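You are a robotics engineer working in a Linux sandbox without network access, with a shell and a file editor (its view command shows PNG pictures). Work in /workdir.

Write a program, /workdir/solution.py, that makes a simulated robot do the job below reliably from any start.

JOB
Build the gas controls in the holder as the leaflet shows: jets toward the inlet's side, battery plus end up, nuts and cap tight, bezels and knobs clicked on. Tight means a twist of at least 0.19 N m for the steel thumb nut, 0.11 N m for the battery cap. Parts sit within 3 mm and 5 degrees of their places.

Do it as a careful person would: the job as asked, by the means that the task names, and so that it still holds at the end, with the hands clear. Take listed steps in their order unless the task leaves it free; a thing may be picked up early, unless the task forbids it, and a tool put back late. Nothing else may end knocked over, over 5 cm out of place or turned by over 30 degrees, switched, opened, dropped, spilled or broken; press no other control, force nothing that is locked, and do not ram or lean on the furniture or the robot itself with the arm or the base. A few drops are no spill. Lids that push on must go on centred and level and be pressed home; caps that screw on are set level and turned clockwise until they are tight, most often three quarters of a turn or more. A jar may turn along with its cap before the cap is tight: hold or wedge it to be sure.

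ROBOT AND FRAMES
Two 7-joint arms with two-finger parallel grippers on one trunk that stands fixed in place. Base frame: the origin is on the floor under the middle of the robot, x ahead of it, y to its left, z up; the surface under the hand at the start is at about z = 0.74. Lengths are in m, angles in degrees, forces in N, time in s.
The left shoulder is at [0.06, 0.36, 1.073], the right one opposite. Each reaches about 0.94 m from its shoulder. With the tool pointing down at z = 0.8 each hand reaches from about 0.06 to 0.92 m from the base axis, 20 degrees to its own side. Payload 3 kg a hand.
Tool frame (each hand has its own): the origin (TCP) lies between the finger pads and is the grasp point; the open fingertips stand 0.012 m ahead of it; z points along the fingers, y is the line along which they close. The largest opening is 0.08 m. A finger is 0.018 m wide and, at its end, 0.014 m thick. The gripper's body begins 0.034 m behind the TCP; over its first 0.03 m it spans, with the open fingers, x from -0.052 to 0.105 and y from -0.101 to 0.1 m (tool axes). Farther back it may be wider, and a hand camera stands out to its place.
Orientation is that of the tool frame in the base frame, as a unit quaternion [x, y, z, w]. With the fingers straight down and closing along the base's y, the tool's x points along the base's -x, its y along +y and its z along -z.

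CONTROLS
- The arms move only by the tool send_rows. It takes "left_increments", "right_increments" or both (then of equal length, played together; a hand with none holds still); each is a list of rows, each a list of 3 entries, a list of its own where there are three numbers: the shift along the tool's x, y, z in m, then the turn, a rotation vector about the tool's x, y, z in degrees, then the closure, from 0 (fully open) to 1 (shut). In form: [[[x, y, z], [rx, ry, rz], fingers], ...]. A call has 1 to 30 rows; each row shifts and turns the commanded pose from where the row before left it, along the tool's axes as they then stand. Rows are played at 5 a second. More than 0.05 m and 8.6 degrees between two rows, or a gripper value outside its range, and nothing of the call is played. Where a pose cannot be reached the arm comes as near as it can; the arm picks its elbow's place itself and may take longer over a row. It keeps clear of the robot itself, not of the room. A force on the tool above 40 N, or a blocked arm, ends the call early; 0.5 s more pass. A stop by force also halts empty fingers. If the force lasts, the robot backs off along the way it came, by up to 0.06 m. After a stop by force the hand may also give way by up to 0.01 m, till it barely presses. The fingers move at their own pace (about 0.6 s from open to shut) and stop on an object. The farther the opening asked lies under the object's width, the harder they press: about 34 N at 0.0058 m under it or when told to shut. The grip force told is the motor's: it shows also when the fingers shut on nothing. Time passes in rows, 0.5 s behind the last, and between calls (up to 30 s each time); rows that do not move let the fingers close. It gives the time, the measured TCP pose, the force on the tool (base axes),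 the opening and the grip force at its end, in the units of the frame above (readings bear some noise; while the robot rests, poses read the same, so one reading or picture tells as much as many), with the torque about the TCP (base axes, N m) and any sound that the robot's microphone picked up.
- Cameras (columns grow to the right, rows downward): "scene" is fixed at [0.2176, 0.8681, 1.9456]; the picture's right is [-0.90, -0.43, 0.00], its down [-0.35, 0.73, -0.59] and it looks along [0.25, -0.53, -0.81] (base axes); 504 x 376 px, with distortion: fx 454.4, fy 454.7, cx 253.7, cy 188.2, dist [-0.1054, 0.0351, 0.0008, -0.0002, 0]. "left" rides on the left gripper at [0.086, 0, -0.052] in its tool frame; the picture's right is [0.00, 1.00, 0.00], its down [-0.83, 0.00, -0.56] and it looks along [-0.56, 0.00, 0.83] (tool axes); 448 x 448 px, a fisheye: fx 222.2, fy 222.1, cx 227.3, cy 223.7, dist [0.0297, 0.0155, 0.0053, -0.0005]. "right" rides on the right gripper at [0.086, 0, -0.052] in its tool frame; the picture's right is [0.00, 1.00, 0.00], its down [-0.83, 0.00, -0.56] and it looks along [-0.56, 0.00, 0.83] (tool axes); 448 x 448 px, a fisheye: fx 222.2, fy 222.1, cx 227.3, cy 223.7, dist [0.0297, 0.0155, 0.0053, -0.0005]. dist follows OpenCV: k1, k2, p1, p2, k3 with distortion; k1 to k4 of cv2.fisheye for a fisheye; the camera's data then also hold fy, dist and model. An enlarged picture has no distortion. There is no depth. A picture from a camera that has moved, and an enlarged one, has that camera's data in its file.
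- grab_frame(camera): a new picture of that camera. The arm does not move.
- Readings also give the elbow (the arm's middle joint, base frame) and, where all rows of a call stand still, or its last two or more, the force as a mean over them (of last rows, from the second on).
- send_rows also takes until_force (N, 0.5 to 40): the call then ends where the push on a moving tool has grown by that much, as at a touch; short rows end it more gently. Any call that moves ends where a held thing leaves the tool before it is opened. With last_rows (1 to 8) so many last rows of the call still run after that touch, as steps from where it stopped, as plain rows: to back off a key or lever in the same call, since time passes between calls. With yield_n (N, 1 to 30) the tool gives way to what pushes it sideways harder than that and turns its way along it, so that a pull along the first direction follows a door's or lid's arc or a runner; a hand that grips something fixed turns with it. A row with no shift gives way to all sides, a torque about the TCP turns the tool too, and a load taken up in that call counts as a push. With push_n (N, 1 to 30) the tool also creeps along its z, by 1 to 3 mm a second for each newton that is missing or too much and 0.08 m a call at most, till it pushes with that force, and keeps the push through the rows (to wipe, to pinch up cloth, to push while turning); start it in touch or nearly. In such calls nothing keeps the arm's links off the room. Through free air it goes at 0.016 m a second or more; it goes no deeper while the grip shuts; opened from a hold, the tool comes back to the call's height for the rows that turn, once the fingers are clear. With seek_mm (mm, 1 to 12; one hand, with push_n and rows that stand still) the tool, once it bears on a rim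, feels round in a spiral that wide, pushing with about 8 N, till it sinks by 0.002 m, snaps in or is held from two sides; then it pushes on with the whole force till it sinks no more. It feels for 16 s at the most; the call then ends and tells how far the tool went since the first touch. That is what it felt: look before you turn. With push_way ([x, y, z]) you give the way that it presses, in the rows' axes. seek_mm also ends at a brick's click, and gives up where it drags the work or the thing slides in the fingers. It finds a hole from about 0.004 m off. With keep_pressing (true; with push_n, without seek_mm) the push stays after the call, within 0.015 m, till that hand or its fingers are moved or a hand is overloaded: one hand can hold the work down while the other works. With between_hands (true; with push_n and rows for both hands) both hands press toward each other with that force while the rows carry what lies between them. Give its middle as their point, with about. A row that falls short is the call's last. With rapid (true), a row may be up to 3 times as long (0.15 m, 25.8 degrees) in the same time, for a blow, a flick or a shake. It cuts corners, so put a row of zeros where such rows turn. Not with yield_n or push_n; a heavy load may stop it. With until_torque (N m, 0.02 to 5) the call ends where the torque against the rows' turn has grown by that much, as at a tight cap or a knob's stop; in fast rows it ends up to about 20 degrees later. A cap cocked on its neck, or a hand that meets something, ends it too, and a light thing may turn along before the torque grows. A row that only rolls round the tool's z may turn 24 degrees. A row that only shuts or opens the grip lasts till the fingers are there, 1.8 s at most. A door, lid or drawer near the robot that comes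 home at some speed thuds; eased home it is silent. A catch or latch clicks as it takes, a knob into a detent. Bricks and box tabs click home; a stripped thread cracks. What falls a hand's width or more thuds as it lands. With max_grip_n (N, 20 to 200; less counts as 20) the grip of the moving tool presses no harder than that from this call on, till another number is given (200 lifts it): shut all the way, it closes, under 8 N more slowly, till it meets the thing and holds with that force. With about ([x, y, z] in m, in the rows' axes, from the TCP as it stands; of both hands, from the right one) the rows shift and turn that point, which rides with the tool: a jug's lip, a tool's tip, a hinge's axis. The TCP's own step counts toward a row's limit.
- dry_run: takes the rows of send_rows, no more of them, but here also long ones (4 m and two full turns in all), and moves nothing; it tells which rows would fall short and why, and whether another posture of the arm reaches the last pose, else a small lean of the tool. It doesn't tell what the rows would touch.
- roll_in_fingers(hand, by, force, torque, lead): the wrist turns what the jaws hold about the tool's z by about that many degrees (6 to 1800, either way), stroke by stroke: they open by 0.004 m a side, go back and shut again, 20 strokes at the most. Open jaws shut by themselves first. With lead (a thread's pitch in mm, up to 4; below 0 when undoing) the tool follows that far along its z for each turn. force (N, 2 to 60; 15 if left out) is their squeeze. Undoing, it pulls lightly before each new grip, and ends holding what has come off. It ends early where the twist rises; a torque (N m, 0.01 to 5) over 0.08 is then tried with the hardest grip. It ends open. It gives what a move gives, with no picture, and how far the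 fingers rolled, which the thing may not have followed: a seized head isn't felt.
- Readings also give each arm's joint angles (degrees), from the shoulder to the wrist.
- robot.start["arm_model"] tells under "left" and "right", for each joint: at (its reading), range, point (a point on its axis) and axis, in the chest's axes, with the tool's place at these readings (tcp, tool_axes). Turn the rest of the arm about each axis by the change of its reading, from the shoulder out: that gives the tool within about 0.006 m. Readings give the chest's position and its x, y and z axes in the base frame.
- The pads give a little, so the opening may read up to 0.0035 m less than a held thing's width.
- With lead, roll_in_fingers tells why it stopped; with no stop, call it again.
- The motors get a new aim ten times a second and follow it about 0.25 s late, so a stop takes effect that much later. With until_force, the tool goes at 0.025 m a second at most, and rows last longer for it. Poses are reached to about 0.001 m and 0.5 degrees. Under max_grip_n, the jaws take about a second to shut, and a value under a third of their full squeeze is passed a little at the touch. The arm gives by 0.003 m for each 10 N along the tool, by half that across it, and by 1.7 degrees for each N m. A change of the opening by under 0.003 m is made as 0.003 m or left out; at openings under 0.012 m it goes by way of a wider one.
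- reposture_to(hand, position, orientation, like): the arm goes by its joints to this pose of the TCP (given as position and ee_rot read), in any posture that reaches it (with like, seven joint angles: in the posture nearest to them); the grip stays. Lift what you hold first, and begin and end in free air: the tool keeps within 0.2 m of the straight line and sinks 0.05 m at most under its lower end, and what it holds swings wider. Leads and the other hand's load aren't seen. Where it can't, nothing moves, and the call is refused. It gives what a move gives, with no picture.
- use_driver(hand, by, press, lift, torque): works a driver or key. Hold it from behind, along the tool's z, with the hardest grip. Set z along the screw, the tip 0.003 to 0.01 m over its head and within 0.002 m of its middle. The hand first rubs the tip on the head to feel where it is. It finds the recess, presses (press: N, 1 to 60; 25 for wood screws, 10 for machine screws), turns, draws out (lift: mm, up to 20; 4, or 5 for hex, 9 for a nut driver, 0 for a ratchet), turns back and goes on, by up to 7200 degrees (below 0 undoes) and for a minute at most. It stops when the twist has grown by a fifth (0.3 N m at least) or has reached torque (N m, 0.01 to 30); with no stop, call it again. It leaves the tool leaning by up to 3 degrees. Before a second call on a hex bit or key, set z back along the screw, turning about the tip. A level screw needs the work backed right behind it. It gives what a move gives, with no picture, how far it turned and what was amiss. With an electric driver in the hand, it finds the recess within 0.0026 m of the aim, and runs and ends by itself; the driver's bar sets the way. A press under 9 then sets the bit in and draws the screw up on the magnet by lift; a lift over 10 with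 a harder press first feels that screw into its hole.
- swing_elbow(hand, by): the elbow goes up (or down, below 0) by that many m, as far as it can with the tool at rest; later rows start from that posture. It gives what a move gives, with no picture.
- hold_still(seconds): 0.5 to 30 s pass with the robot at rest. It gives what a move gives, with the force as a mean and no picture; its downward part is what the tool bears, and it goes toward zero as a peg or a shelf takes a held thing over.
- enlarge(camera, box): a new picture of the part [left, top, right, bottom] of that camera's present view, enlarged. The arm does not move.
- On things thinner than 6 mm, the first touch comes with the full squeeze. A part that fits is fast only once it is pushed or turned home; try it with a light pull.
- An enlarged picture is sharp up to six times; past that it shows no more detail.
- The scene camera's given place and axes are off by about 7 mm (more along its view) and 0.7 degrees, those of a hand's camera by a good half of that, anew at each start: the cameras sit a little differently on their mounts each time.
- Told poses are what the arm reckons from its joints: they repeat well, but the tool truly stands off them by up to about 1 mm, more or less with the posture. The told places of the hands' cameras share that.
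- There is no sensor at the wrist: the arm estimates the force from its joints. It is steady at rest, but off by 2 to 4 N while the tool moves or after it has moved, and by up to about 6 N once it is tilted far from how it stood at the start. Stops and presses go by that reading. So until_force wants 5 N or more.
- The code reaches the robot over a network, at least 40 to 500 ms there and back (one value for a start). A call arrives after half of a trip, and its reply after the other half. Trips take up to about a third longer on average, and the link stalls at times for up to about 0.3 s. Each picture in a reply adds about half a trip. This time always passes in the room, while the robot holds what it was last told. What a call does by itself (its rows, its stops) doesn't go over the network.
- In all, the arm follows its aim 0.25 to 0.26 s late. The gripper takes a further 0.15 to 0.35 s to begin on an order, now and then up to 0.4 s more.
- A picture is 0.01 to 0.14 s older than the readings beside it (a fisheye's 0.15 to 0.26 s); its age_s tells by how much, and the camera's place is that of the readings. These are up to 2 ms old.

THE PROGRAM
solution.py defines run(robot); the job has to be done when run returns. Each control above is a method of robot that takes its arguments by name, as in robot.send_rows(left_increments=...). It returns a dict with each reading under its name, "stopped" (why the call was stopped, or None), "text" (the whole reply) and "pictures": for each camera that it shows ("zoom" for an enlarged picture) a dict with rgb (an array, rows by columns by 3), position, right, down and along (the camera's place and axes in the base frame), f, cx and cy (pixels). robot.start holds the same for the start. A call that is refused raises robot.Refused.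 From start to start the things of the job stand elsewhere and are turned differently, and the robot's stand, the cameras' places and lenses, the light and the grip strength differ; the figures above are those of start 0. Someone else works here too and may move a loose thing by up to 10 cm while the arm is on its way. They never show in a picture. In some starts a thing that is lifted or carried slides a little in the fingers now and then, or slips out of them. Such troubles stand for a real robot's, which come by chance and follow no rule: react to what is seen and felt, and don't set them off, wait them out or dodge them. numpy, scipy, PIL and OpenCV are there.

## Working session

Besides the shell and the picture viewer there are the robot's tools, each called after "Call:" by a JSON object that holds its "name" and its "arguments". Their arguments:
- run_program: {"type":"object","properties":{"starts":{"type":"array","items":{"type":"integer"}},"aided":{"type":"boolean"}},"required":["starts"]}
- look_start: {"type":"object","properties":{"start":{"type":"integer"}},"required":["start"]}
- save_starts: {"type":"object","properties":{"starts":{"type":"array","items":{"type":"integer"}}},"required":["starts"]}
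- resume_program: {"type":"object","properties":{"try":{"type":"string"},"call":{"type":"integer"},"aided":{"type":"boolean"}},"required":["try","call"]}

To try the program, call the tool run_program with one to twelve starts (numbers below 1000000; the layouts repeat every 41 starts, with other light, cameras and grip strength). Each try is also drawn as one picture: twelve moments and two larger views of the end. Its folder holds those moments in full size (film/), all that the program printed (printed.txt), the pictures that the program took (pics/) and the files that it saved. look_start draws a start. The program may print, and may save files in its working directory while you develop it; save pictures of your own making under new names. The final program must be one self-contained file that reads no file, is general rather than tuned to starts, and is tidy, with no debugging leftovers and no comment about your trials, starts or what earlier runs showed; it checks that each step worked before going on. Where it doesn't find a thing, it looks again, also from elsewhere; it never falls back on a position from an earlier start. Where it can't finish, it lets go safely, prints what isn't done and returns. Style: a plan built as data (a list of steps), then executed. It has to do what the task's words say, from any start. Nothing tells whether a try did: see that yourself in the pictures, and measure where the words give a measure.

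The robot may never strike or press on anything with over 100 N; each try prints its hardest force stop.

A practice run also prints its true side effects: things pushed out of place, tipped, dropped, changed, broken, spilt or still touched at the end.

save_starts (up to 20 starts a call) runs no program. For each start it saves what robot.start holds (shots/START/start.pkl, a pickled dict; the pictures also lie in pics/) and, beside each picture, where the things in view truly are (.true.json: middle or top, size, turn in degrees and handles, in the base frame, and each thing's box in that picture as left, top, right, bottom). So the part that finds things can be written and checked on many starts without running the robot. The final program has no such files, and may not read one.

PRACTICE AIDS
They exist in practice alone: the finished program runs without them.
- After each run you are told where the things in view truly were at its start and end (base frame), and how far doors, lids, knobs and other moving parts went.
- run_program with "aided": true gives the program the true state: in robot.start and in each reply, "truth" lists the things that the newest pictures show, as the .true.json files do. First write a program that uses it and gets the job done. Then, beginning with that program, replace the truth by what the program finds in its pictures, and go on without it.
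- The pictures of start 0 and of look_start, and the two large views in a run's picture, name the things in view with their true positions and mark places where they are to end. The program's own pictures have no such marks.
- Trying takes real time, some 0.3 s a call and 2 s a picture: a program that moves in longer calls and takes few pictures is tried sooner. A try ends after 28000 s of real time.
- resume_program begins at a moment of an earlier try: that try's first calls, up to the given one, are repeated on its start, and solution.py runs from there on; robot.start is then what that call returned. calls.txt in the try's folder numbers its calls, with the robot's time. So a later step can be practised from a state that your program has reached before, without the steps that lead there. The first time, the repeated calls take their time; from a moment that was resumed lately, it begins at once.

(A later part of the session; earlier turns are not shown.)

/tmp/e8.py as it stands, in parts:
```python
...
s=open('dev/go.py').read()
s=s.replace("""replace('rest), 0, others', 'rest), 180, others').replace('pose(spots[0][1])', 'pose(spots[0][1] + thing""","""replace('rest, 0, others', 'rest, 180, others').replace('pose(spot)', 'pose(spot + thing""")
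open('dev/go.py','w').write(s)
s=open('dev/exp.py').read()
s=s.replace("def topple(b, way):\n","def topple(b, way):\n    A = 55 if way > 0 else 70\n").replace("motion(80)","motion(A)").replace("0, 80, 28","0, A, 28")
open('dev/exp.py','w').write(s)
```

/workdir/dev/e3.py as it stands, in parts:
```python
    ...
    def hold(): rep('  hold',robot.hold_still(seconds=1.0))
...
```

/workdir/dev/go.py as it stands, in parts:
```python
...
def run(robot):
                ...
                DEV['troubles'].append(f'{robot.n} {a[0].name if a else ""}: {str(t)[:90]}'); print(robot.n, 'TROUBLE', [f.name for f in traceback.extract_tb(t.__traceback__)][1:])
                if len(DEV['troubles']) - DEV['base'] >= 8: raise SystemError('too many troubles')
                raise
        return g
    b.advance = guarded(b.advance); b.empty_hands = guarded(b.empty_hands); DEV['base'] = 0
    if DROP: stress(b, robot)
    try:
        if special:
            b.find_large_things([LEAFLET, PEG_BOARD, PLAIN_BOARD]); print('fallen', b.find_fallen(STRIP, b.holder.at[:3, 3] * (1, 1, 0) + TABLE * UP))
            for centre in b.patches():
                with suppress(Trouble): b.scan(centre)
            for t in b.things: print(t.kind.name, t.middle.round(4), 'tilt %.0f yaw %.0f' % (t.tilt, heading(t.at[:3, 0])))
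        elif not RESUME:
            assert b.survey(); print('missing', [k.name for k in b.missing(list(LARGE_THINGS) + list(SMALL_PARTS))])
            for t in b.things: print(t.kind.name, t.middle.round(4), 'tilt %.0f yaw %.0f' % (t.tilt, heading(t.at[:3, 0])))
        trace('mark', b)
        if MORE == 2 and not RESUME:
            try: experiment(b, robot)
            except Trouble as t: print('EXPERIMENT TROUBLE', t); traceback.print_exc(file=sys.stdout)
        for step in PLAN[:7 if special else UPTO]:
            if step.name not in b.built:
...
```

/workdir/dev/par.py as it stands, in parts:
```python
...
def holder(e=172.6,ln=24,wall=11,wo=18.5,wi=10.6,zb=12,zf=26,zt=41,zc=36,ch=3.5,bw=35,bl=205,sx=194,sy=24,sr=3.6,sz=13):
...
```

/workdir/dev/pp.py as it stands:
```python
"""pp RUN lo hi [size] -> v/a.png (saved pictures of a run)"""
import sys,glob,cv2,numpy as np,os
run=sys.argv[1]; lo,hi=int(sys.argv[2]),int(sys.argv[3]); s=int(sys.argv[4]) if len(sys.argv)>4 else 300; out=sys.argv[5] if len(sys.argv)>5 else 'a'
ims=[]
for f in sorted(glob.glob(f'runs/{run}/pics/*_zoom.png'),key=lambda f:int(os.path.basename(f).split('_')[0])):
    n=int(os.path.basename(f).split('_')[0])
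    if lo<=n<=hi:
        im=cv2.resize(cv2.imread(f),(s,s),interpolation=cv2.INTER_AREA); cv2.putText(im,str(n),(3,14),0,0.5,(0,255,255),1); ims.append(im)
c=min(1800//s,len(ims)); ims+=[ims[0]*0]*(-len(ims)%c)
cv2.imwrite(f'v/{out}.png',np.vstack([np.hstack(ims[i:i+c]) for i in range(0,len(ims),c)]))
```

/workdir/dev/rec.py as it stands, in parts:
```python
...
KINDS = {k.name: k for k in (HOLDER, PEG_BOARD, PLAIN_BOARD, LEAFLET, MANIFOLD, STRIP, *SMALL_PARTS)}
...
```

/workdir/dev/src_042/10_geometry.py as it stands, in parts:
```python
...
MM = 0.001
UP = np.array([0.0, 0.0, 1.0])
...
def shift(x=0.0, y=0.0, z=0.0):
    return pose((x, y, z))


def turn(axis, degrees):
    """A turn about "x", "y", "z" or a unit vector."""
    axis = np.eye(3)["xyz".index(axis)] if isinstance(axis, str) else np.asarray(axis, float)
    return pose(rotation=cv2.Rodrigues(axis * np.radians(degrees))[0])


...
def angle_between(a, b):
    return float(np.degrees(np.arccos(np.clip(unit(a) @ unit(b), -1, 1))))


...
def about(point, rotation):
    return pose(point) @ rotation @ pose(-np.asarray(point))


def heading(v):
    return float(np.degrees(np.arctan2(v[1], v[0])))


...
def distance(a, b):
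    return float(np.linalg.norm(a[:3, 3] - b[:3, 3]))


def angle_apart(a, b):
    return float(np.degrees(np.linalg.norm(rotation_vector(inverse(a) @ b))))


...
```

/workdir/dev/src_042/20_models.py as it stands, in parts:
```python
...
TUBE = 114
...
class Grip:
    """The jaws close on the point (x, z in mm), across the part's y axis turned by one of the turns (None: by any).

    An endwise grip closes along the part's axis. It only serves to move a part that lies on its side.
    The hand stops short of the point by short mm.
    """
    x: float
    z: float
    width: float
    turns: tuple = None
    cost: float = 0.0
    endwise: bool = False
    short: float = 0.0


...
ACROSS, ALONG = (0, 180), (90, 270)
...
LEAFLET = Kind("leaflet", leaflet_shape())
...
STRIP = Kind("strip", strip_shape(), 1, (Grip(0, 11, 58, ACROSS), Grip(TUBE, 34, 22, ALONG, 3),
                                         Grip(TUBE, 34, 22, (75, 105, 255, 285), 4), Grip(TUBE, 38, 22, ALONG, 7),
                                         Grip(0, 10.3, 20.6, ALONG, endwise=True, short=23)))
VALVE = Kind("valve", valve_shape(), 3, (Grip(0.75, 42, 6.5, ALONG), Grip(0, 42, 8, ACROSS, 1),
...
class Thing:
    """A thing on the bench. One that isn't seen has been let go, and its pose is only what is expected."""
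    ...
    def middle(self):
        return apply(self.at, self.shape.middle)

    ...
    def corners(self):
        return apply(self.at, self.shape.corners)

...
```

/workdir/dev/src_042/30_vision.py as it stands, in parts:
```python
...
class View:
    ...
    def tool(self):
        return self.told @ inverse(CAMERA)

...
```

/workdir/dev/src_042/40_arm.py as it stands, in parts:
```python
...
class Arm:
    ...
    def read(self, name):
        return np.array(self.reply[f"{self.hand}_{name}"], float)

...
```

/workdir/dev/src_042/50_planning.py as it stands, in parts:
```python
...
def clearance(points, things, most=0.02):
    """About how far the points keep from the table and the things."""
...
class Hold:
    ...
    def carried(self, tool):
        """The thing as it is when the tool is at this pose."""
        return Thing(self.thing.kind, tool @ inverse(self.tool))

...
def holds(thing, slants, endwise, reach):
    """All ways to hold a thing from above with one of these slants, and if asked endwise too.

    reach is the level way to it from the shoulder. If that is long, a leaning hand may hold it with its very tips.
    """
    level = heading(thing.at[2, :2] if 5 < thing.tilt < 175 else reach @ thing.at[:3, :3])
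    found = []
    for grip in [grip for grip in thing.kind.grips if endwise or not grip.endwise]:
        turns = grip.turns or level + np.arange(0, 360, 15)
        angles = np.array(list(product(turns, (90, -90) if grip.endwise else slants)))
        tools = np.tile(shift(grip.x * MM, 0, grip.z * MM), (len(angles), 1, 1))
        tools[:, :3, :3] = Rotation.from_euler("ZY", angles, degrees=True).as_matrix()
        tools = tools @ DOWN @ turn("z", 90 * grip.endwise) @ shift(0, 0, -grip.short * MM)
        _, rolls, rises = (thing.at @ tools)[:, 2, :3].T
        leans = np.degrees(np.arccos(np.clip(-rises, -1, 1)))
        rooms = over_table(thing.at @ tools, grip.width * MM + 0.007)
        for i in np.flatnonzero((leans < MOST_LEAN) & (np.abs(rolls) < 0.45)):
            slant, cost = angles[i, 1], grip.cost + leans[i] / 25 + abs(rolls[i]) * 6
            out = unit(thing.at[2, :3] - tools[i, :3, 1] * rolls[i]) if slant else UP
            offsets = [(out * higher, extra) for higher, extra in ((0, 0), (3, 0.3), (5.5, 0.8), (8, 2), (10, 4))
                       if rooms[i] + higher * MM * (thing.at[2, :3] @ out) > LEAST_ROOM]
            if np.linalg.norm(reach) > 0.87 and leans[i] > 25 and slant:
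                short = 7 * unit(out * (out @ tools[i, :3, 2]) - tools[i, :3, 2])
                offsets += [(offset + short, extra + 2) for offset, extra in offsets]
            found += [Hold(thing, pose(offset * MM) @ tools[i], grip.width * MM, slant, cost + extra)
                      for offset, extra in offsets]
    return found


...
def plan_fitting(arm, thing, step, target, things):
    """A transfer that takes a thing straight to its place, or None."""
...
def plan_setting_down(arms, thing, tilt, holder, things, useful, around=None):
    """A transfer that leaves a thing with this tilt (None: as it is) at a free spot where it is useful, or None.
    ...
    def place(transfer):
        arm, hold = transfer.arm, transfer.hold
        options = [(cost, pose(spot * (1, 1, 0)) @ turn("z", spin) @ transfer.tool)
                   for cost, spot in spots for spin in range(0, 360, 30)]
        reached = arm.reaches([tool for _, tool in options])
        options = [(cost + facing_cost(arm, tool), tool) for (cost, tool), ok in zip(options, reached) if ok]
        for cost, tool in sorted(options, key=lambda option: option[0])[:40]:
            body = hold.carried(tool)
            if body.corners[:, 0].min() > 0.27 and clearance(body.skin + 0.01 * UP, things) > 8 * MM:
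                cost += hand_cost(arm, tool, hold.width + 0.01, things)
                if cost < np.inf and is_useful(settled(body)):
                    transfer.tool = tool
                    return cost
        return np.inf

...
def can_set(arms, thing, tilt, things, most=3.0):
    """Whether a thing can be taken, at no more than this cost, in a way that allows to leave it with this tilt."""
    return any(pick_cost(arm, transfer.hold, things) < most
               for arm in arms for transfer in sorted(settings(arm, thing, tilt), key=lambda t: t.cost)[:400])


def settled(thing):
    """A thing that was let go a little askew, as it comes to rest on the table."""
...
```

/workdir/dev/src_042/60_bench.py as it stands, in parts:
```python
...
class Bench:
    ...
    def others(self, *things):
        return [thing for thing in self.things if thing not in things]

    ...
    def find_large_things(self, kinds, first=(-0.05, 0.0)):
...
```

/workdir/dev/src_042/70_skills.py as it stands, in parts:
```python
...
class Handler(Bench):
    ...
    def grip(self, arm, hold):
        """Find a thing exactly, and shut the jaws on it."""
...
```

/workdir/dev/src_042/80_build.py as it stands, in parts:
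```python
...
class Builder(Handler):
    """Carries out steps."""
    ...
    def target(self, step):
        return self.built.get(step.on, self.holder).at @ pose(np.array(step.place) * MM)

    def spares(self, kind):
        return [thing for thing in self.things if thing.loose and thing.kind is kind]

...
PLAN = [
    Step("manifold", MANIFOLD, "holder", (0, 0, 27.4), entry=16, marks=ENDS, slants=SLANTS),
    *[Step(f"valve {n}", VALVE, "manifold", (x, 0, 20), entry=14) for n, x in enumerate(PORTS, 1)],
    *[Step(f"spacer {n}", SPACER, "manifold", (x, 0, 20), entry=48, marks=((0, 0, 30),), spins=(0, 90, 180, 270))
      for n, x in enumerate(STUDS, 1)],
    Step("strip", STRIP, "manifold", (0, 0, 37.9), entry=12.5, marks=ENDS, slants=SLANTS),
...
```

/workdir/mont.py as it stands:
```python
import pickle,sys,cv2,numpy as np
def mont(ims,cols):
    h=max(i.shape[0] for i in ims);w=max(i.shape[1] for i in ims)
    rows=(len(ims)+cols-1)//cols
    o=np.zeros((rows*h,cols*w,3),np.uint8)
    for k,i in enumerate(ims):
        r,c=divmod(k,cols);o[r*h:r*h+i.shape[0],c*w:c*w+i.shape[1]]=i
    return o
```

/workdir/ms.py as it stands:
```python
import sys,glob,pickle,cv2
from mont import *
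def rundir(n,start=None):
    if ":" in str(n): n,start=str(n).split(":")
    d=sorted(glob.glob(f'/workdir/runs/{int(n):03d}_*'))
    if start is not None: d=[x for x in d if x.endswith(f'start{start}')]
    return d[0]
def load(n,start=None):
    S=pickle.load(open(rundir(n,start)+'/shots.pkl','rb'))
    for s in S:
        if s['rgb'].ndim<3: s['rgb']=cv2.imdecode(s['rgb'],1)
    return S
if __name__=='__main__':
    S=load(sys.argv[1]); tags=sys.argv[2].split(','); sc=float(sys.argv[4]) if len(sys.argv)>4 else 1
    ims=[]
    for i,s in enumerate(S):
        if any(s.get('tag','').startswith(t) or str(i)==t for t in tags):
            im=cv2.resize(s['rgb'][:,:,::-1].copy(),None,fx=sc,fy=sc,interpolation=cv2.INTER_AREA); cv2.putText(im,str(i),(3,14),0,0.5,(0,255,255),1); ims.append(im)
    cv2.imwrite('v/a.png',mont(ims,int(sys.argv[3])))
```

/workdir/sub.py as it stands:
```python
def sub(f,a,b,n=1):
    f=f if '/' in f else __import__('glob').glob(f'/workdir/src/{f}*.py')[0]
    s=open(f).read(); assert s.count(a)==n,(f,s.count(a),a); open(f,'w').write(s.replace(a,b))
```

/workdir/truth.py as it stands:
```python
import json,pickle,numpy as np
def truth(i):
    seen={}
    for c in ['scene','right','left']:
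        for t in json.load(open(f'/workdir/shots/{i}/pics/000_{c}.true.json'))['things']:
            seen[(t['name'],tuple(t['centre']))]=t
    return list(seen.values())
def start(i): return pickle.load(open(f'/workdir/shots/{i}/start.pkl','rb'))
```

```bash
cd /workdir; cut -c1-230 runs/043_start34/full.txt | tail -60; grep -h "control strip middle" runs/04[01]_start3*/*.txt | head -3 | cut -c1-200
```

```text
== 101 relocate strip left cost 1.3 from [0.741 0.148 0.769] tilt 95 hold [ 0.  23.  10.3] slant 90 yaw -79 lean 5 -> [ 0.401 -0.001  0.793] yaw -49 lean 5
108 measure strip [0.7398 0.149  0.771 ] tilt 92.6 sup 0.73 like 1.00 [-1.1   1.27  0.37] mm [-2.43  0.27 -0.85] deg
112 grasp left err [-0.02 -0.56 -0.39] mm [-0.12  0.13  0.18] deg
116 load gap 20.6 sup 0.83 d [-5.22  2.45  3.07] [-5.34 -1.26 -0.03]
119 load gap 20.6 sup 0.80 d [ 1.16 -0.95 -0.26] [ 1.73  0.27 -0.03]
127 measure strip [ 0.3909 -0.0049  0.7707] tilt 91.1 sup 0.77 like 1.00 [-3.91  1.6   2.58] mm [ 1.14  0.06 -0.71] deg
MARK 127 t 348
== 127 relocate strip left cost 0.3 from [ 0.391 -0.005  0.771] tilt 91 hold [ 0.  23.  10.3] slant 90 yaw -49 lean 1 -> [ 0.402 -0.001  0.794] yaw -49 lean 1
131 measure strip [ 0.3912 -0.0051  0.7706] tilt 91.0 sup 0.76 like 1.00 [ 0.34 -0.13 -0.16] mm [-0.09 -0.04 -0.07] deg
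135 grasp left err [ 0.19 -0.87  0.31] mm [ 0.   -0.13 -0.14] deg
139 load gap 20.6 sup 0.81 d [-4.06  1.84  2.4 ] [-4.34 -1.1   0.04]
142 load gap 20.6 sup 0.83 d [ 1.06 -0.13 -0.12] [ 0.29 -0.07 -0.01]
150 measure strip [ 0.3891 -0.0065  0.7709] tilt 90.8 sup 0.75 like 1.00 [-3.83  0.55  2.86] mm [ 0.81 -0.1  -0.06] deg
MARK 150 t 372
== 150 relocate strip left cost 0.2 from [ 0.389 -0.007  0.771] tilt 91 hold [ 0.  23.  10.3] slant 90 yaw -49 lean 1 -> [ 0.402 -0.     0.794] yaw -49 lean 1
154 measure strip [ 0.3889 -0.0063  0.7709] tilt 91.3 sup 0.75 like 1.00 [-0.26  0.12  0.  ] mm [0.44 0.04 0.15] deg
158 grasp left err [-0.27 -0.36  0.07] mm [-0.05  0.03 -0.07] deg
162 load gap 20.6 sup 0.81 d [-2.08  0.74  2.38] [-1.99 -0.65 -0.23]
165 load gap 20.6 sup 0.84 d [ 0.78 -0.21 -0.08] [ 0.45 -0.02  0.  ]
173 measure strip [ 0.393  -0.0081  0.7709] tilt 91.0 sup 0.74 like 1.00 [0.09 0.46 0.9 ] mm [ 0.97 -0.42  0.04] deg
MARK 173 t 397
== 173 relocate strip left cost 0.2 from [ 0.393 -0.008  0.771] tilt 91 hold [ 0.  23.  10.3] slant 90 yaw -49 lean 1 -> [ 0.403 -0.     0.794] yaw -49 lean 1
177 measure strip [ 0.3932 -0.0081  0.7707] tilt 91.1 sup 0.76 like 1.00 [ 0.08 -0.14 -0.12] mm [ 0.15 -0.02  0.03] deg
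181 grasp left err [ 0.63 -0.49 -0.01] mm [-0.09  0.16 -0.04] deg
185 load gap 20.6 sup 0.81 d [-3.75  1.4   2.63] [-3.47 -0.93 -0.03]
188 load gap 20.6 sup 0.83 d [-0.13  0.09 -0.07] [-0.06 -0.06 -0.05]
196 measure strip [ 0.3904 -0.0053  0.7708] tilt 90.9 sup 0.75 like 1.00 [-3.81  0.46  1.7 ] mm [ 0.93 -0.22  0.03] deg
MARK 196 t 422
== 196 relocate strip left cost 0.2 from [ 0.39  -0.005  0.771] tilt 91 hold [ 0.  23.  10.3] slant 90 yaw -50 lean 1 -> [0.403 0.    0.794] yaw -50 lean 1
200 measure strip [ 0.3904 -0.0056  0.7706] tilt 91.1 sup 0.75 like 1.00 [ 0.14 -0.16  0.15] mm [ 0.15  0.06 -0.01] deg
204 grasp left err [ 0.45 -0.51 -0.44] mm [ 0.14 -0.1  -0.34] deg
208 load gap 20.6 sup 0.81 d [-1.12  0.82  2.24] [-2.21 -0.59  0.19]
211 load gap 20.6 sup 0.82 d [ 0.72 -0.11 -0.09] [ 0.23 -0.04 -0.01]
219 measure strip [ 0.3924 -0.0076  0.771 ] tilt 90.9 sup 0.75 like 1.00 [-0.99  0.68  1.88] mm [ 0.92  0.18 -0.06] deg
MARK 219 t 450
== 219 relocate strip left cost 0.2 from [ 0.392 -0.008  0.771] tilt 91 hold [ 0.  23.  10.3] slant 90 yaw -49 lean 1 -> [ 0.403 -0.     0.794] yaw -49 lean 1
223 measure strip [ 0.3924 -0.0074  0.7707] tilt 91.2 sup 0.76 like 1.00 [-0.11 -0.15 -0.08] mm [0.23 0.04 0.03] deg
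227 grasp left err [-0.29 -0.22  0.18] mm [-0.15  0.18 -0.3 ] deg
231 load gap 20.6 sup 0.82 d [-3.9   1.57  2.43] [-3.73 -0.97 -0.  ]
234 load gap 20.6 sup 0.83 d [ 1.11 -0.29 -0.07] [ 0.61  0.01 -0.01]
242 measure strip [ 0.3909 -0.0062  0.7711] tilt 90.8 sup 0.75 like 1.00 [-2.88  0.59  1.93] mm [0.85 0.03 0.05] deg
MARK 242 t 479
== 242 relocate strip left cost 0.2 from [ 0.391 -0.006  0.771] tilt 91 hold [ 0.  23.  10.3] slant 90 yaw -49 lean 1 -> [ 0.403 -0.     0.794] yaw -49 lean 1
246 measure strip [ 0.3911 -0.0061  0.7709] tilt 91.1 sup 0.76 like 1.00 [-0.   -0.12 -0.23] mm [0.3  0.05 0.04] deg
250 grasp left err [ 0.51  0.77 -0.43] mm [0.26 0.05 0.25] deg
252 TROUBLE ['advance', '<genexpr>', 'relocate', 'take', 'move']
strip: it slipped out of the left hand
260 top strip [ 157. -213.   21.] tilt 5 sup 0.66 like 0.94 True cl -19.8
== 267 fit strip right cost 4.0 from [ 0.375 -0.02   0.759] tilt 5 hold [114.   0.  34.] slant 0 yaw 39 lean 5 -> [0.588 0.023 0.838] yaw 0 lean 0
277 aim [ 0.52 -0.2   0.58] mm [ 0.    0.   -0.16] deg sup 0.54
281 measure strip [ 0.3747 -0.0206  0.7592] tilt 5.7 sup 0.53 like 0.90 [ 0.04 -0.13  0.28] mm [1.58 0.32 0.09] deg
285 grasp right err [ 0.43 -0.53 -0.31] mm [-0.11  0.1  -0.04] deg
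290 load gap 22.2 sup 0.43 d [-0.58  0.06  0.53] [ 0.05  3.23 -0.06]
294 load gap 22.2 sup 0.47 d [ 0.98 -0.08  0.41] [ 0.23  0.81 -0.21]
298 entry at [-0.16 -0.5  13.83] F [-1.3  0.1 -1.1] T [-0.42 -0.14  0.13] gap 0.0222 []
299 press at [ 0.44 -0.1   0.03] F [-0.3  0.9 -1.9] T [-0.54  0.01  0.16] gap 0.0222 ['stop 13 (right hand): fo']
305 measure strip [0.586  0.1363 0.8262] tilt 2.8 sup 0.57 like 0.92 [ 0.06 -2.74 -0.18] mm [-2.85 -0.11  0.12] deg
MARK 305 t 584
305 placed strip [ 0.06 -2.74 -0.18] mm [-2.85 -0.11  0.12] deg
MARK 305 t 584
```

View /workdir/runs/043_start34/film.png

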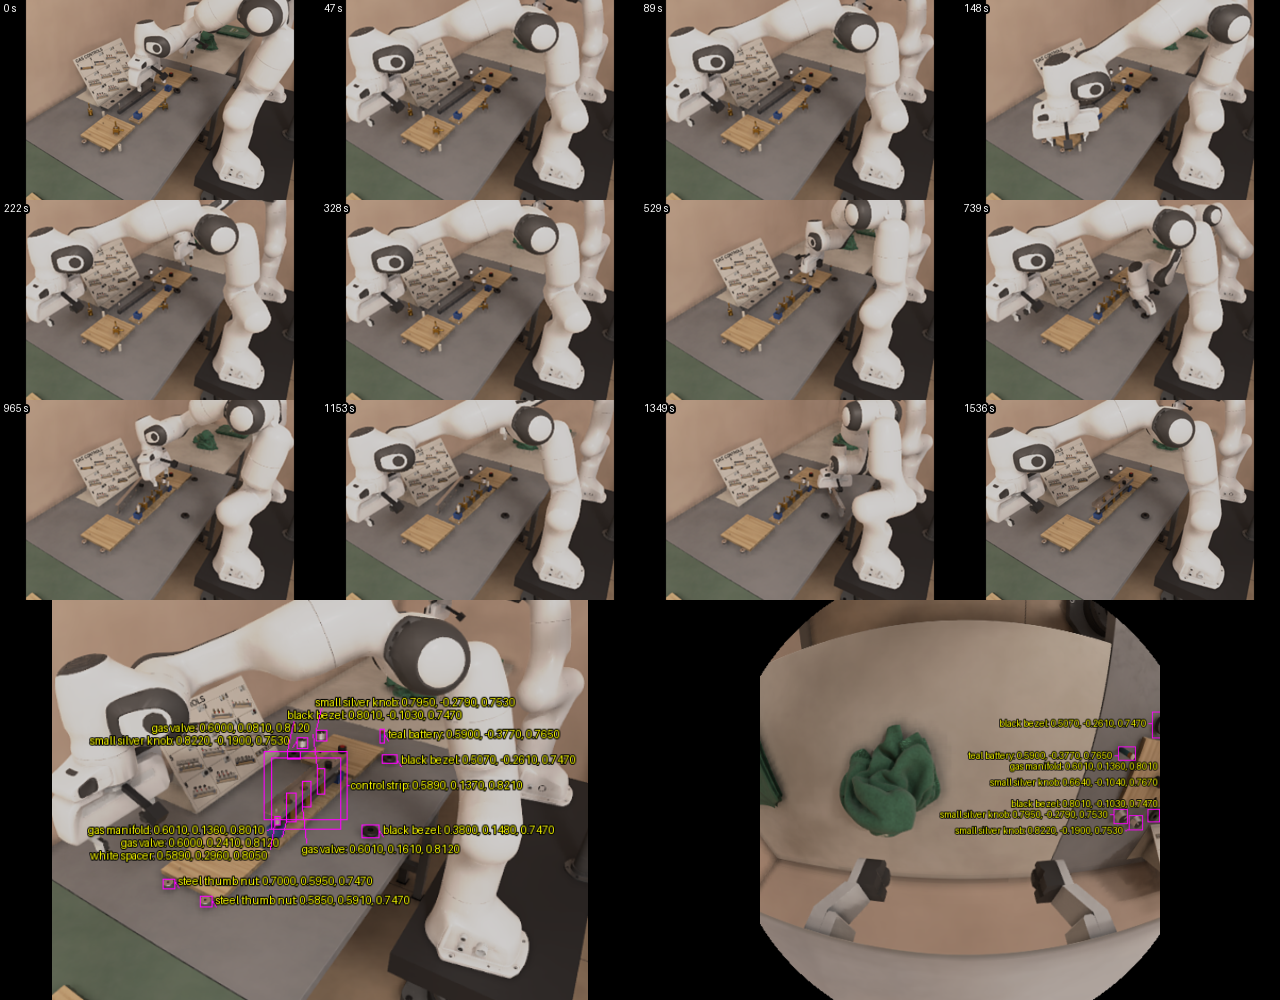

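```bash
cd /workdir && ls runs/043_start34/pics | tail -30 | tr '\n' ' '; python3 dev/pp.py 043_start34 255 306 330 a; grep -h "placed strip" runs/040_*/full.txt; grep -h "measure strip" runs/040_*/full.txt | head -8 | cut -c1-150
```

```text
735_zoom.json 735_zoom.png 737_zoom.json 737_zoom.png 739_zoom.json 739_zoom.png 743_zoom.json 743_zoom.png 745_zoom.json 745_zoom.png 747_zoom.json 747_zoom.png 749_zoom.json 749_zoom.png 757_zoom.json 757_zoom.png 758_zoom.json 758_zoom.png 759_zoom.json 759_zoom.png 761_zoom.json 761_zoom.png 762_zoom.json 762_zoom.png 763_zoom.json 763_zoom.png 772_zoom.json 772_zoom.png 774_zoom.json 774_zoom.png 469 placed strip [-0.26  0.31 -0.23] mm [ 0.   -0.    0.22] deg
382 placed strip [-0.29  0.03  0.02] mm [0.   0.   0.02] deg
463 placed strip [ 0.45  0.34 -0.78] mm [ 0.   -0.    0.04] deg
393 placed strip [-0.26 -0.38  0.4 ] mm [ 0.   -0.    0.29] deg
471 placed strip [0.32 0.16 0.76] mm [-0.   -0.   -0.28] deg
590 placed strip [-0.91 -0.29  0.75] mm [-0.   -0.   -0.21] deg
457 placed strip [-0.86 -0.77  0.14] mm [ 0.  -0.   0.3] deg
362 placed strip [ 0.25 -0.43 -0.36] mm [0.   0.   0.18] deg
425 placed strip [-0.22 -0.16  0.61] mm [0.   0.   0.11] deg
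487 placed strip [-0.67 -0.48 -0.13] mm [-0.    0.    0.09] deg
478 placed strip [0.57 0.37 0.29] mm [-0.   -0.    0.06] deg
458 placed strip [-0.92  0.06  0.18] mm [ 0.    0.   -0.03] deg
445 measure strip [ 0.7781 -0.0704  0.7616] tilt 0.4 sup 0.71 like 0.95 [-0.54 -0.24 -0.72] mm [ 0.32 -0.17 -0.07] deg
469 measure strip [ 0.5885 -0.0635  0.8266] tilt 0.3 sup 0.74 like 0.99 [-0.27  0.48 -0.57] mm [ 0.25 -0.24  0.16] deg
315 measure strip [0.8501 0.1251 0.7616] tilt 0.7 sup 0.67 like 0.96 [-0.96  0.32 -0.71] mm [ 0.69 -0.02 -0.01] deg
358 measure strip [0.8325 0.1207 0.7623] tilt 0.2 sup 0.66 like 0.97 [-0.06 -0.51  0.03] mm [0.17 0.06 0.33] deg
382 measure strip [0.6383 0.0858 0.8271] tilt 0.3 sup 0.77 like 0.98 [-0.29  0.08  0.08] mm [0.27 0.04 0.04] deg
399 measure strip [0.8895 0.0681 0.7624] tilt 0.3 sup 0.64 like 0.98 [-0.04 -0.39  0.08] mm [0.27 0.01 0.11] deg
439 measure strip [0.8707 0.0646 0.7624] tilt 0.3 sup 0.71 like 0.97 [-0.23 -0.43  0.08] mm [0.28 0.04 0.15] deg
463 measure strip [0.6896 0.0855 0.8267] tilt 0.5 sup 0.75 like 0.99 [ 0.45  0.5  -0.82] mm [ 0.51 -0.06  0.04] degTraceback (most recent call last):
  File "/workdir/dev/pp.py", line 9, in <module>
    c=min(1800//s,len(ims)); ims+=[ims[0]*0]*(-len(ims)%c)
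                                   ~~~^^^
IndexError: list index out of range
```

View /workdir/v/a.png

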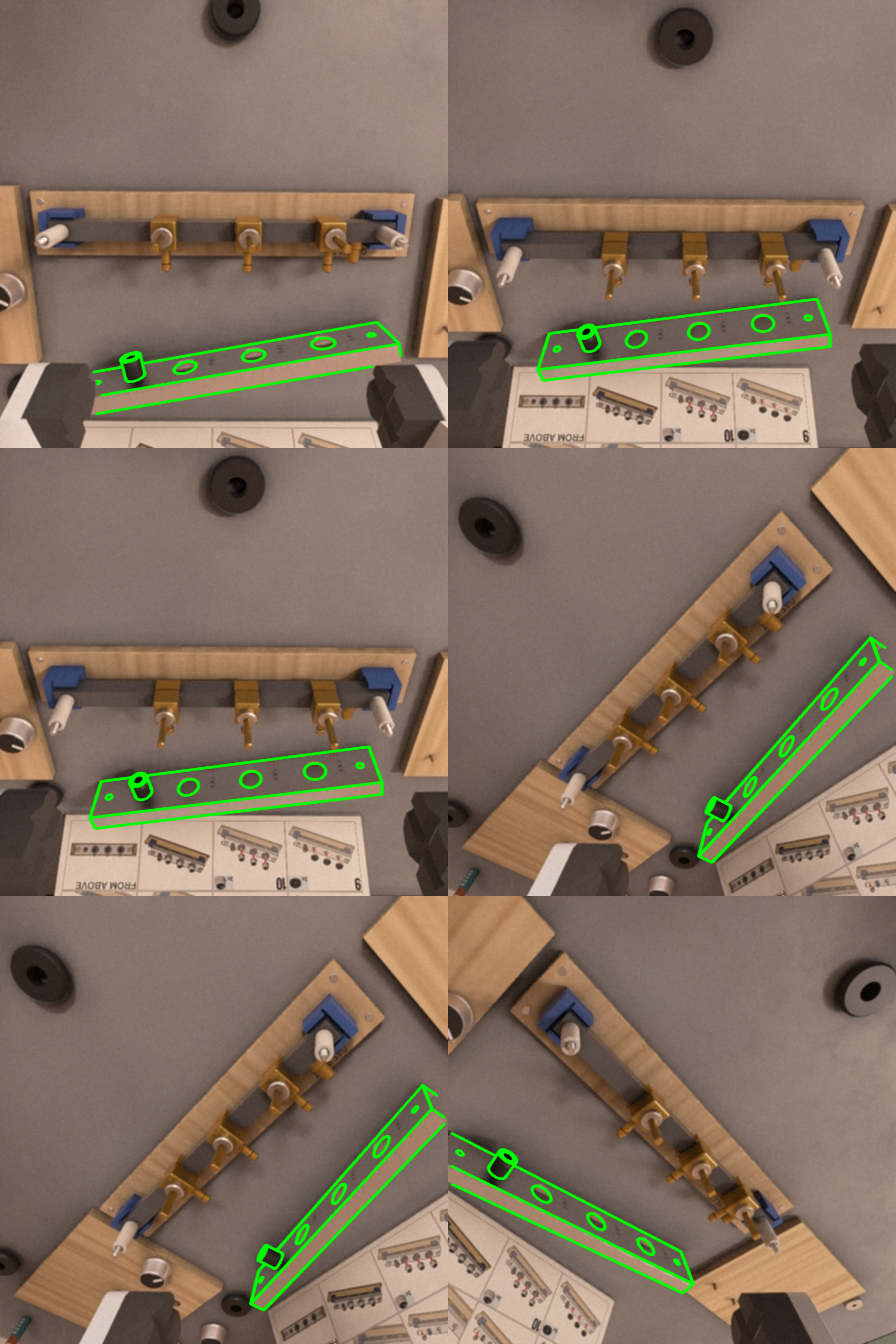

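```bash
cd /workdir && python3 dev/pp.py 043_start34 722 775 440 a; ls runs/043_start34/pics | grep png | awk -F_ '$1>=722{printf $1" "}'
```

```text
724 728 730 731 735 737 739 743 745 747 749 757 758 759 761 762 763 772 774 
```

View /workdir/v/a.png

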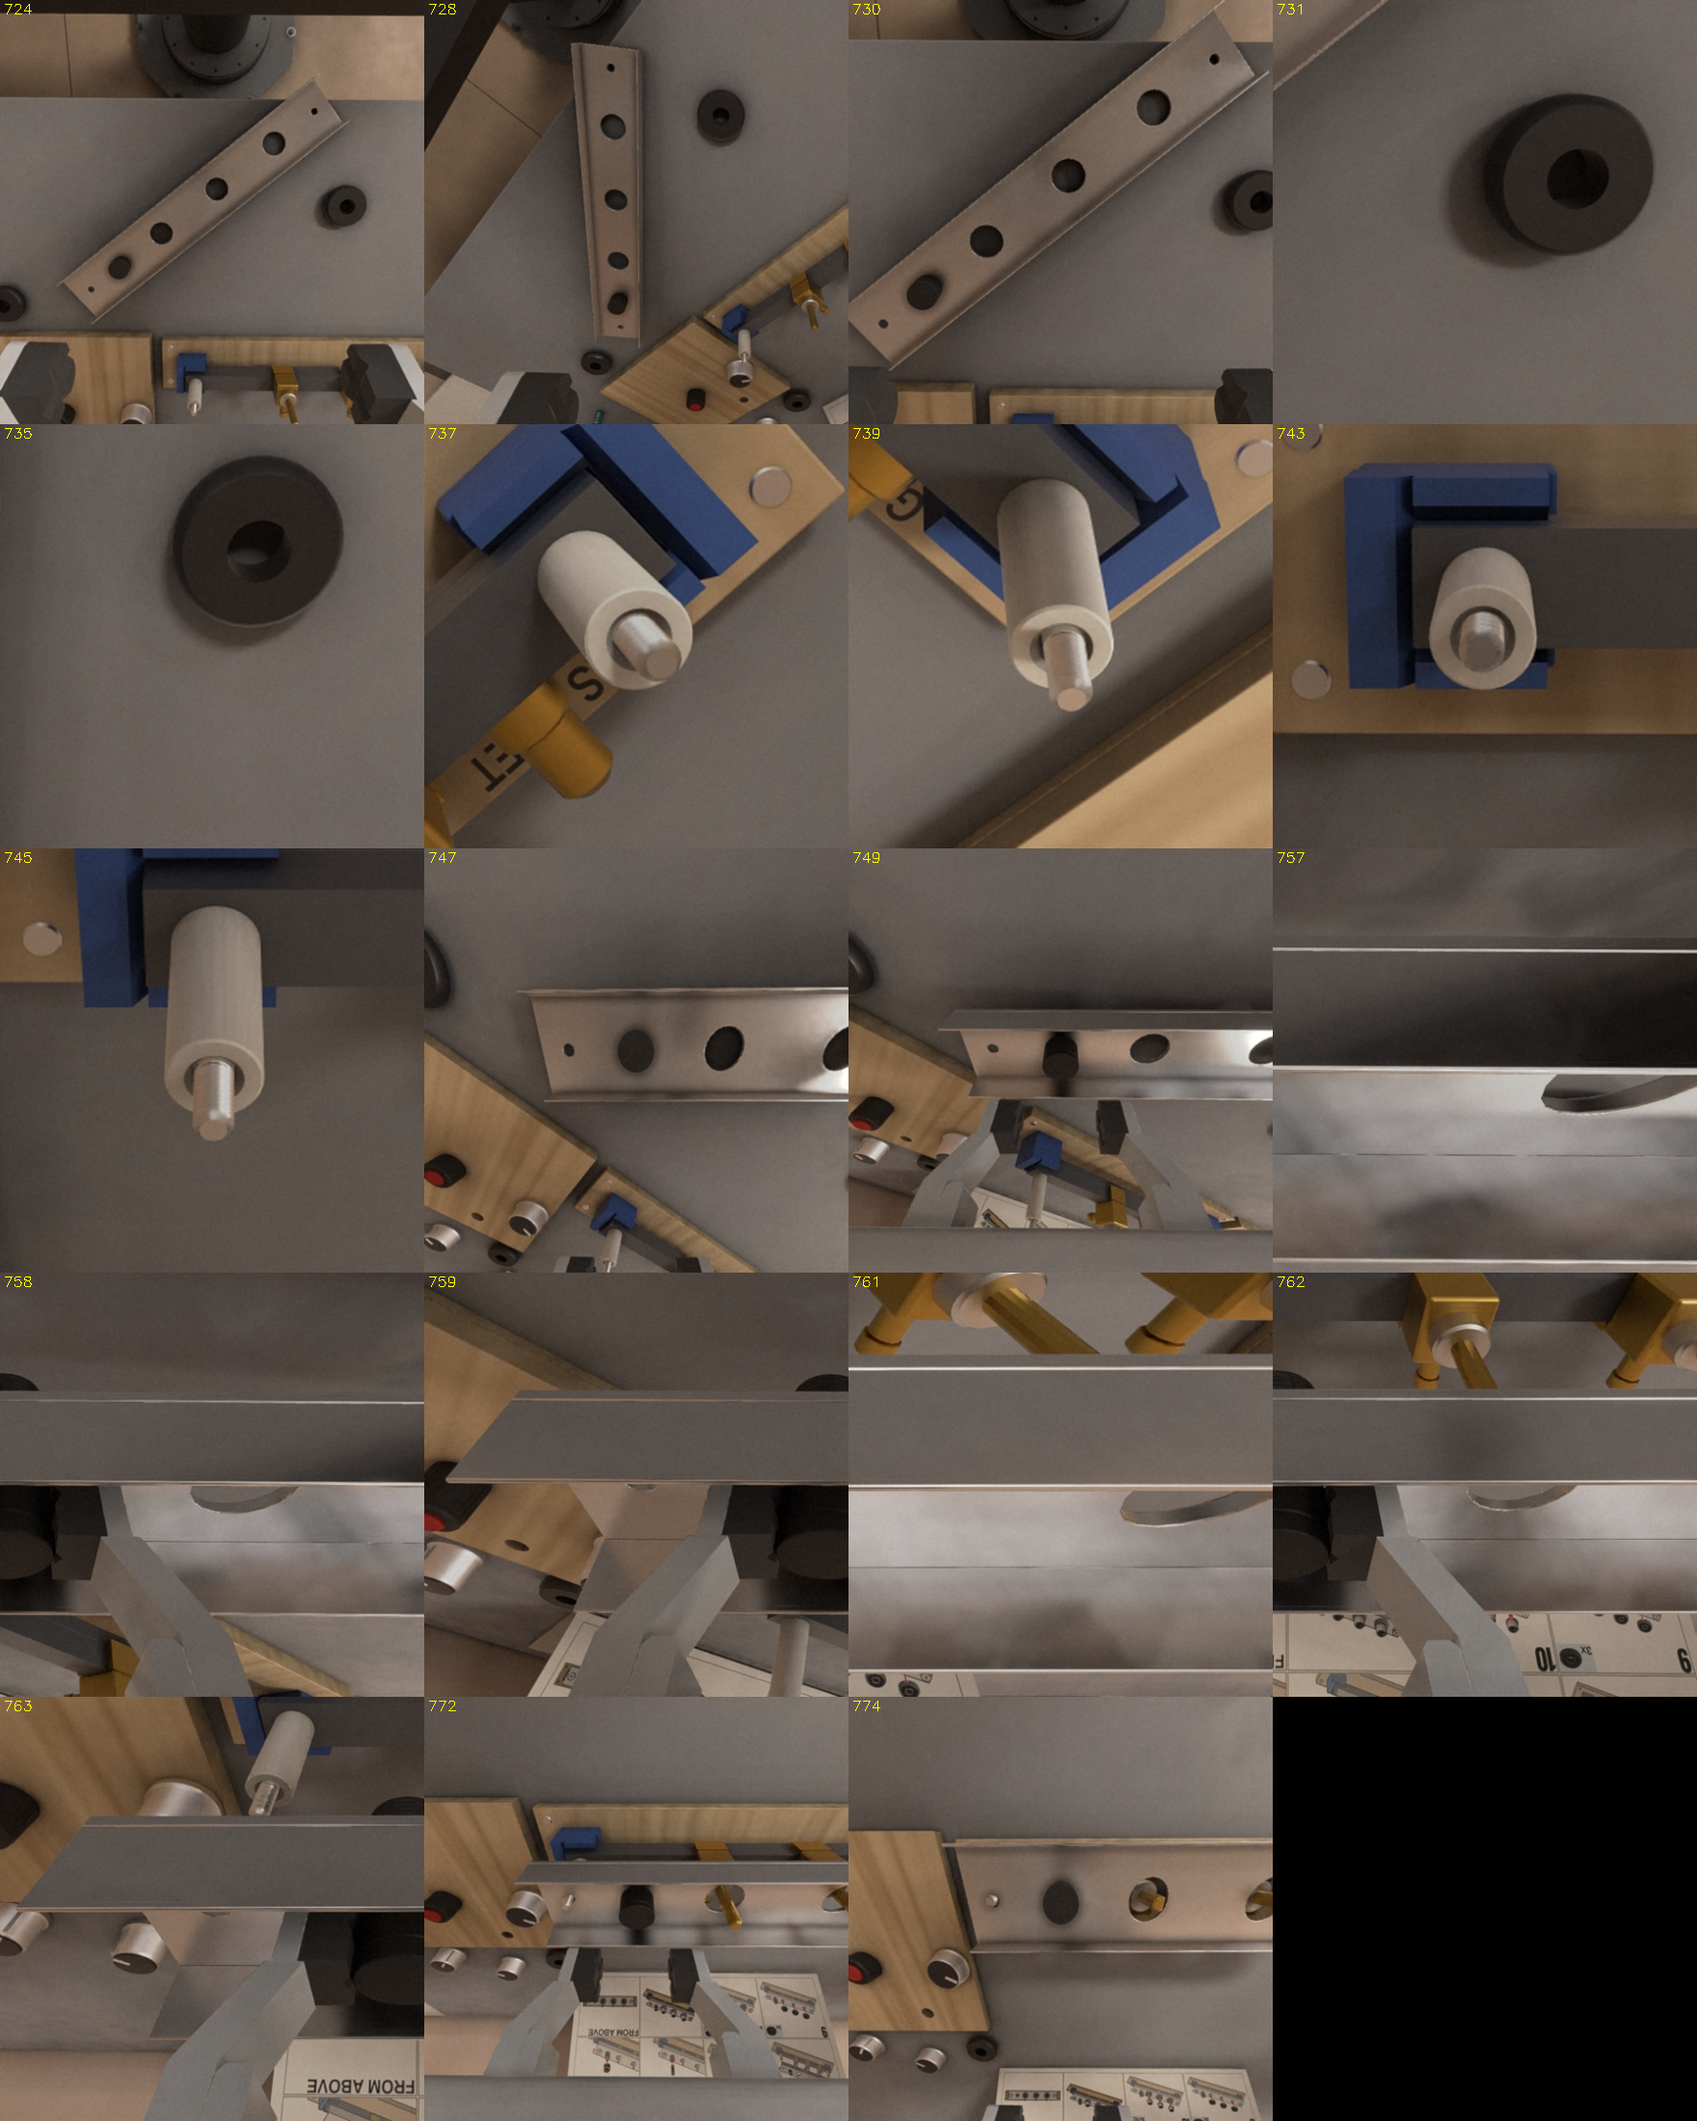

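```bash
cd /workdir && cat > dev/e49.py <<'E'
from sub import sub
sub('20', '''    The hand stops short of the point by short mm.
''', '')
sub('20', "    short: float = 0.0\n", "")
sub('20', ''' 4), Grip(TUBE, 38, 22, ALONG, 7),
                                         Grip(0, 10.3, 20.6, ALONG, endwise=True, short=23)))''', ''' 4)), askew=40)''')
sub('50', " @ shift(0, 0, -grip.short * MM)", "")
sub('50', '''            if body.corners[:, 0].min() > 0.27 and clearance(body.skin + 0.01 * UP, things) > 8 * MM:
''', '''            moved = tilt is not None or distance(body.at, thing.at) > 0.03 or angle_apart(body.at, thing.at) > 20
            if moved and body.corners[:, 0].min() > 0.27 and clearance(body.skin + 0.01 * UP, things) > 8 * MM:
''')
E
./py dev/e49.py && ./mkgo && awk 'length>120' src/*.py; cat > dev/t34f.py <<'E'
from dv import *
import time
class R: start=pickle.load(open('/workdir/shots/34/start.pkl','rb')); Refused=RuntimeError
sts=pickle.load(open('runs/043_start34/states.pkl','rb')); print(list(sts))
step=[s for s in PLAN if s.kind is STRIP][0]
for n,mot in ((min(sts),None),(127,None),(min(sts),'flip'),(min(sts),'near')):
    b=Builder(R); st=sts[n]; b.things=[Thing(KINDS[k],a,l) for k,a,l in st['things']]; b.holder=b.things[0]; b.built={k:b.things[i] for k,i in st['built'].items()}
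    S=b.spares(STRIP)[0]; others=b.others(S); target=b.target(step); H=b.holder.at; print(n,mot)
    if mot=='flip': S.at=about(S.middle,turn('z',180))@S.at
    if mot=='near': S.at=shift(-0.27,-0.05)@S.at
    def fittings(thing): return filter(None,(plan_fitting(arm,thing,step,target,others) for arm in b.arms))
    for k in range(3):
        t=time.time()
        T=plan_setting_down(b.arms,S,0,H,others,lambda m:any(fittings(m))) or plan_setting_down(b.arms,S,None,H,others,lambda m:can_set(b.arms,m,0,others,1.5)) or plan_setting_down(b.arms,S,None,H,others,lambda m:can_set(b.arms,m,0,others,3))
        if not T: print('  none',time.time()-t); break
        body=T.hold.carried(T.tool); print('  ->',T.arm.hand,T.hold.slant,T.hold.tool[:3,3],round(T.cost,1),body.middle.round(3),round(body.tilt),round(heading(body.at[:3,0])),'lean',round(angle_between(T.tool[:3,2],-UP)),round(time.time()-t,1))
        S=settled(body); print('     rests',S.middle.round(3),round(S.tilt),'clear',round(clearance(S.skin+0.005*UP,others),3))
        if S.tilt<10: break
E
./py dev/t34f.py
```

```text
2648 solution.py
[101, 127, 150, 173, 196, 219, 242, 305]
101 None
  -> right 65.0 [0.114 0.    0.034] 7.8 [ 0.403 -0.061  0.768] 13 -60 lean 52 0.7
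     rests [ 0.408 -0.058  0.762] 0 clear 0.005
127 None
  -> right 90.0 [0.114 0.    0.034] 9.2 [ 0.404 -0.061  0.776] 40 -60 lean 50 1.6
     rests [ 0.422 -0.05   0.762] 0 clear 0.005
101 flip
  -> left 70.0 [0.114 0.    0.034] 9.5 [0.415 0.058 0.773] 27 -120 lean 43 0.7
     rests [0.426 0.051 0.762] 0 clear 0.005
101 near
  -> left 80.0 [0.114 0.    0.034] 8.9 [0.415 0.058 0.773] 27 -120 lean 53 0.6
     rests [0.426 0.051 0.762] 0 clear 0.005
```

```bash
cd /workdir && python3 - <<'E'
s=open('dev/go.py').read()
a=s.index("            b.find_large_things([LEAFLET"); e=s.index("            for t in b.things: print(t.kind.name, t.middle.round(4), 'tilt %.0f yaw %.0f' % (t.tilt, heading(t.at[:3, 0])))\n        elif")
s=s[:a]+"            b.things += [Thing(KINDS[k], at, l) for k, at, l in pickle.load(open('/workdir/runs/043_start34/states.pkl', 'rb'))[101]['things'][7:]]\n"+s[e:]
open('dev/go.py','w').write(s)
E
./mkgo; rm -rf dev/src_042; cp -r src dev/src_044
```

```text
2646 solution.py
```

Call:
{"name": "resume_program", "arguments": {"try": "041_start34", "call": 411}}

```text
start 34: the program ran to its end; ended at 1127 s after 85 calls; force stops 0; side effects: none; picture: runs/044_start34/film.png
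truly, at the start (base frame, m): gas manifold middle [0.685, 0.153, 0.774], turned 86.0 degrees; control strip middle [0.799, 0.162, 0.762], turned -90.0 degrees; gas valve middle [0.83, 0.418, 0.779], turned 51.0 degrees; gas valve middle [0.52, 0.152, 0.779], turned -43.0 degrees; gas valve middle [0.593, 0.461, 0.793], turned 115.0 degrees; white spacer middle [0.76, 0.388, 0.758], turned -24.0 degrees; white spacer middle [0.525, 0.539, 0.758], turned 167.0 degrees; teal battery middle [0.59, -0.377, 0.765], turned -116.0 degrees; black bezel middle [0.539, -0.057, 0.75], turned 160.0 degrees; small silver knob middle [0.822, -0.19, 0.753], turned 52.0 degrees; black bezel middle [0.801, -0.103, 0.747], turned -167.0 degrees; small silver knob middle [0.664, -0.104, 0.767], turned -120.0 degrees; black bezel middle [0.507, -0.261, 0.747], turned 153.0 degrees; small silver knob middle [0.795, -0.279, 0.753], turned -40.0 degrees; steel thumb nut middle [0.585, 0.591, 0.747], turned -101.0 degrees; steel thumb nut middle [0.7, 0.595, 0.747], turned -3.0 degrees
truly, at the end (base frame, m): gas manifold middle [0.601, 0.136, 0.801], turned -90.0 degrees; control strip middle [0.589, 0.136, 0.827], turned -90.0 degrees; gas valve middle [0.6, 0.081, 0.812], turned -90.0 degrees; gas valve middle [0.6, 0.241, 0.812], turned -90.0 degrees; gas valve middle [0.601, 0.161, 0.812], turned -90.0 degrees; white spacer middle [0.589, -0.024, 0.805], turned -112.0 degrees; white spacer middle [0.589, 0.296, 0.805], turned 55.0 degrees; teal battery middle [0.59, -0.377, 0.765], turned -116.0 degrees; black bezel middle [0.38, 0.148, 0.747], turned -137.0 degrees; small silver knob middle [0.822, -0.19, 0.753], turned 52.0 degrees; black bezel middle [0.801, -0.103, 0.747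], turned -167.0 degrees; small silver knob middle [0.664, -0.104, 0.767], turned -120.0 degrees; black bezel middle [0.507, -0.261, 0.747], turned 153.0 degrees; small silver knob middle [0.795, -0.279, 0.753], turned -40.0 degrees; steel thumb nut middle [0.585, 0.591, 0.747], turned -101.0 degrees; steel thumb nut middle [0.7, 0.595, 0.747], turned -3.0 degrees
built 7 real 140 11 strip: it slipped out of the right hand
```

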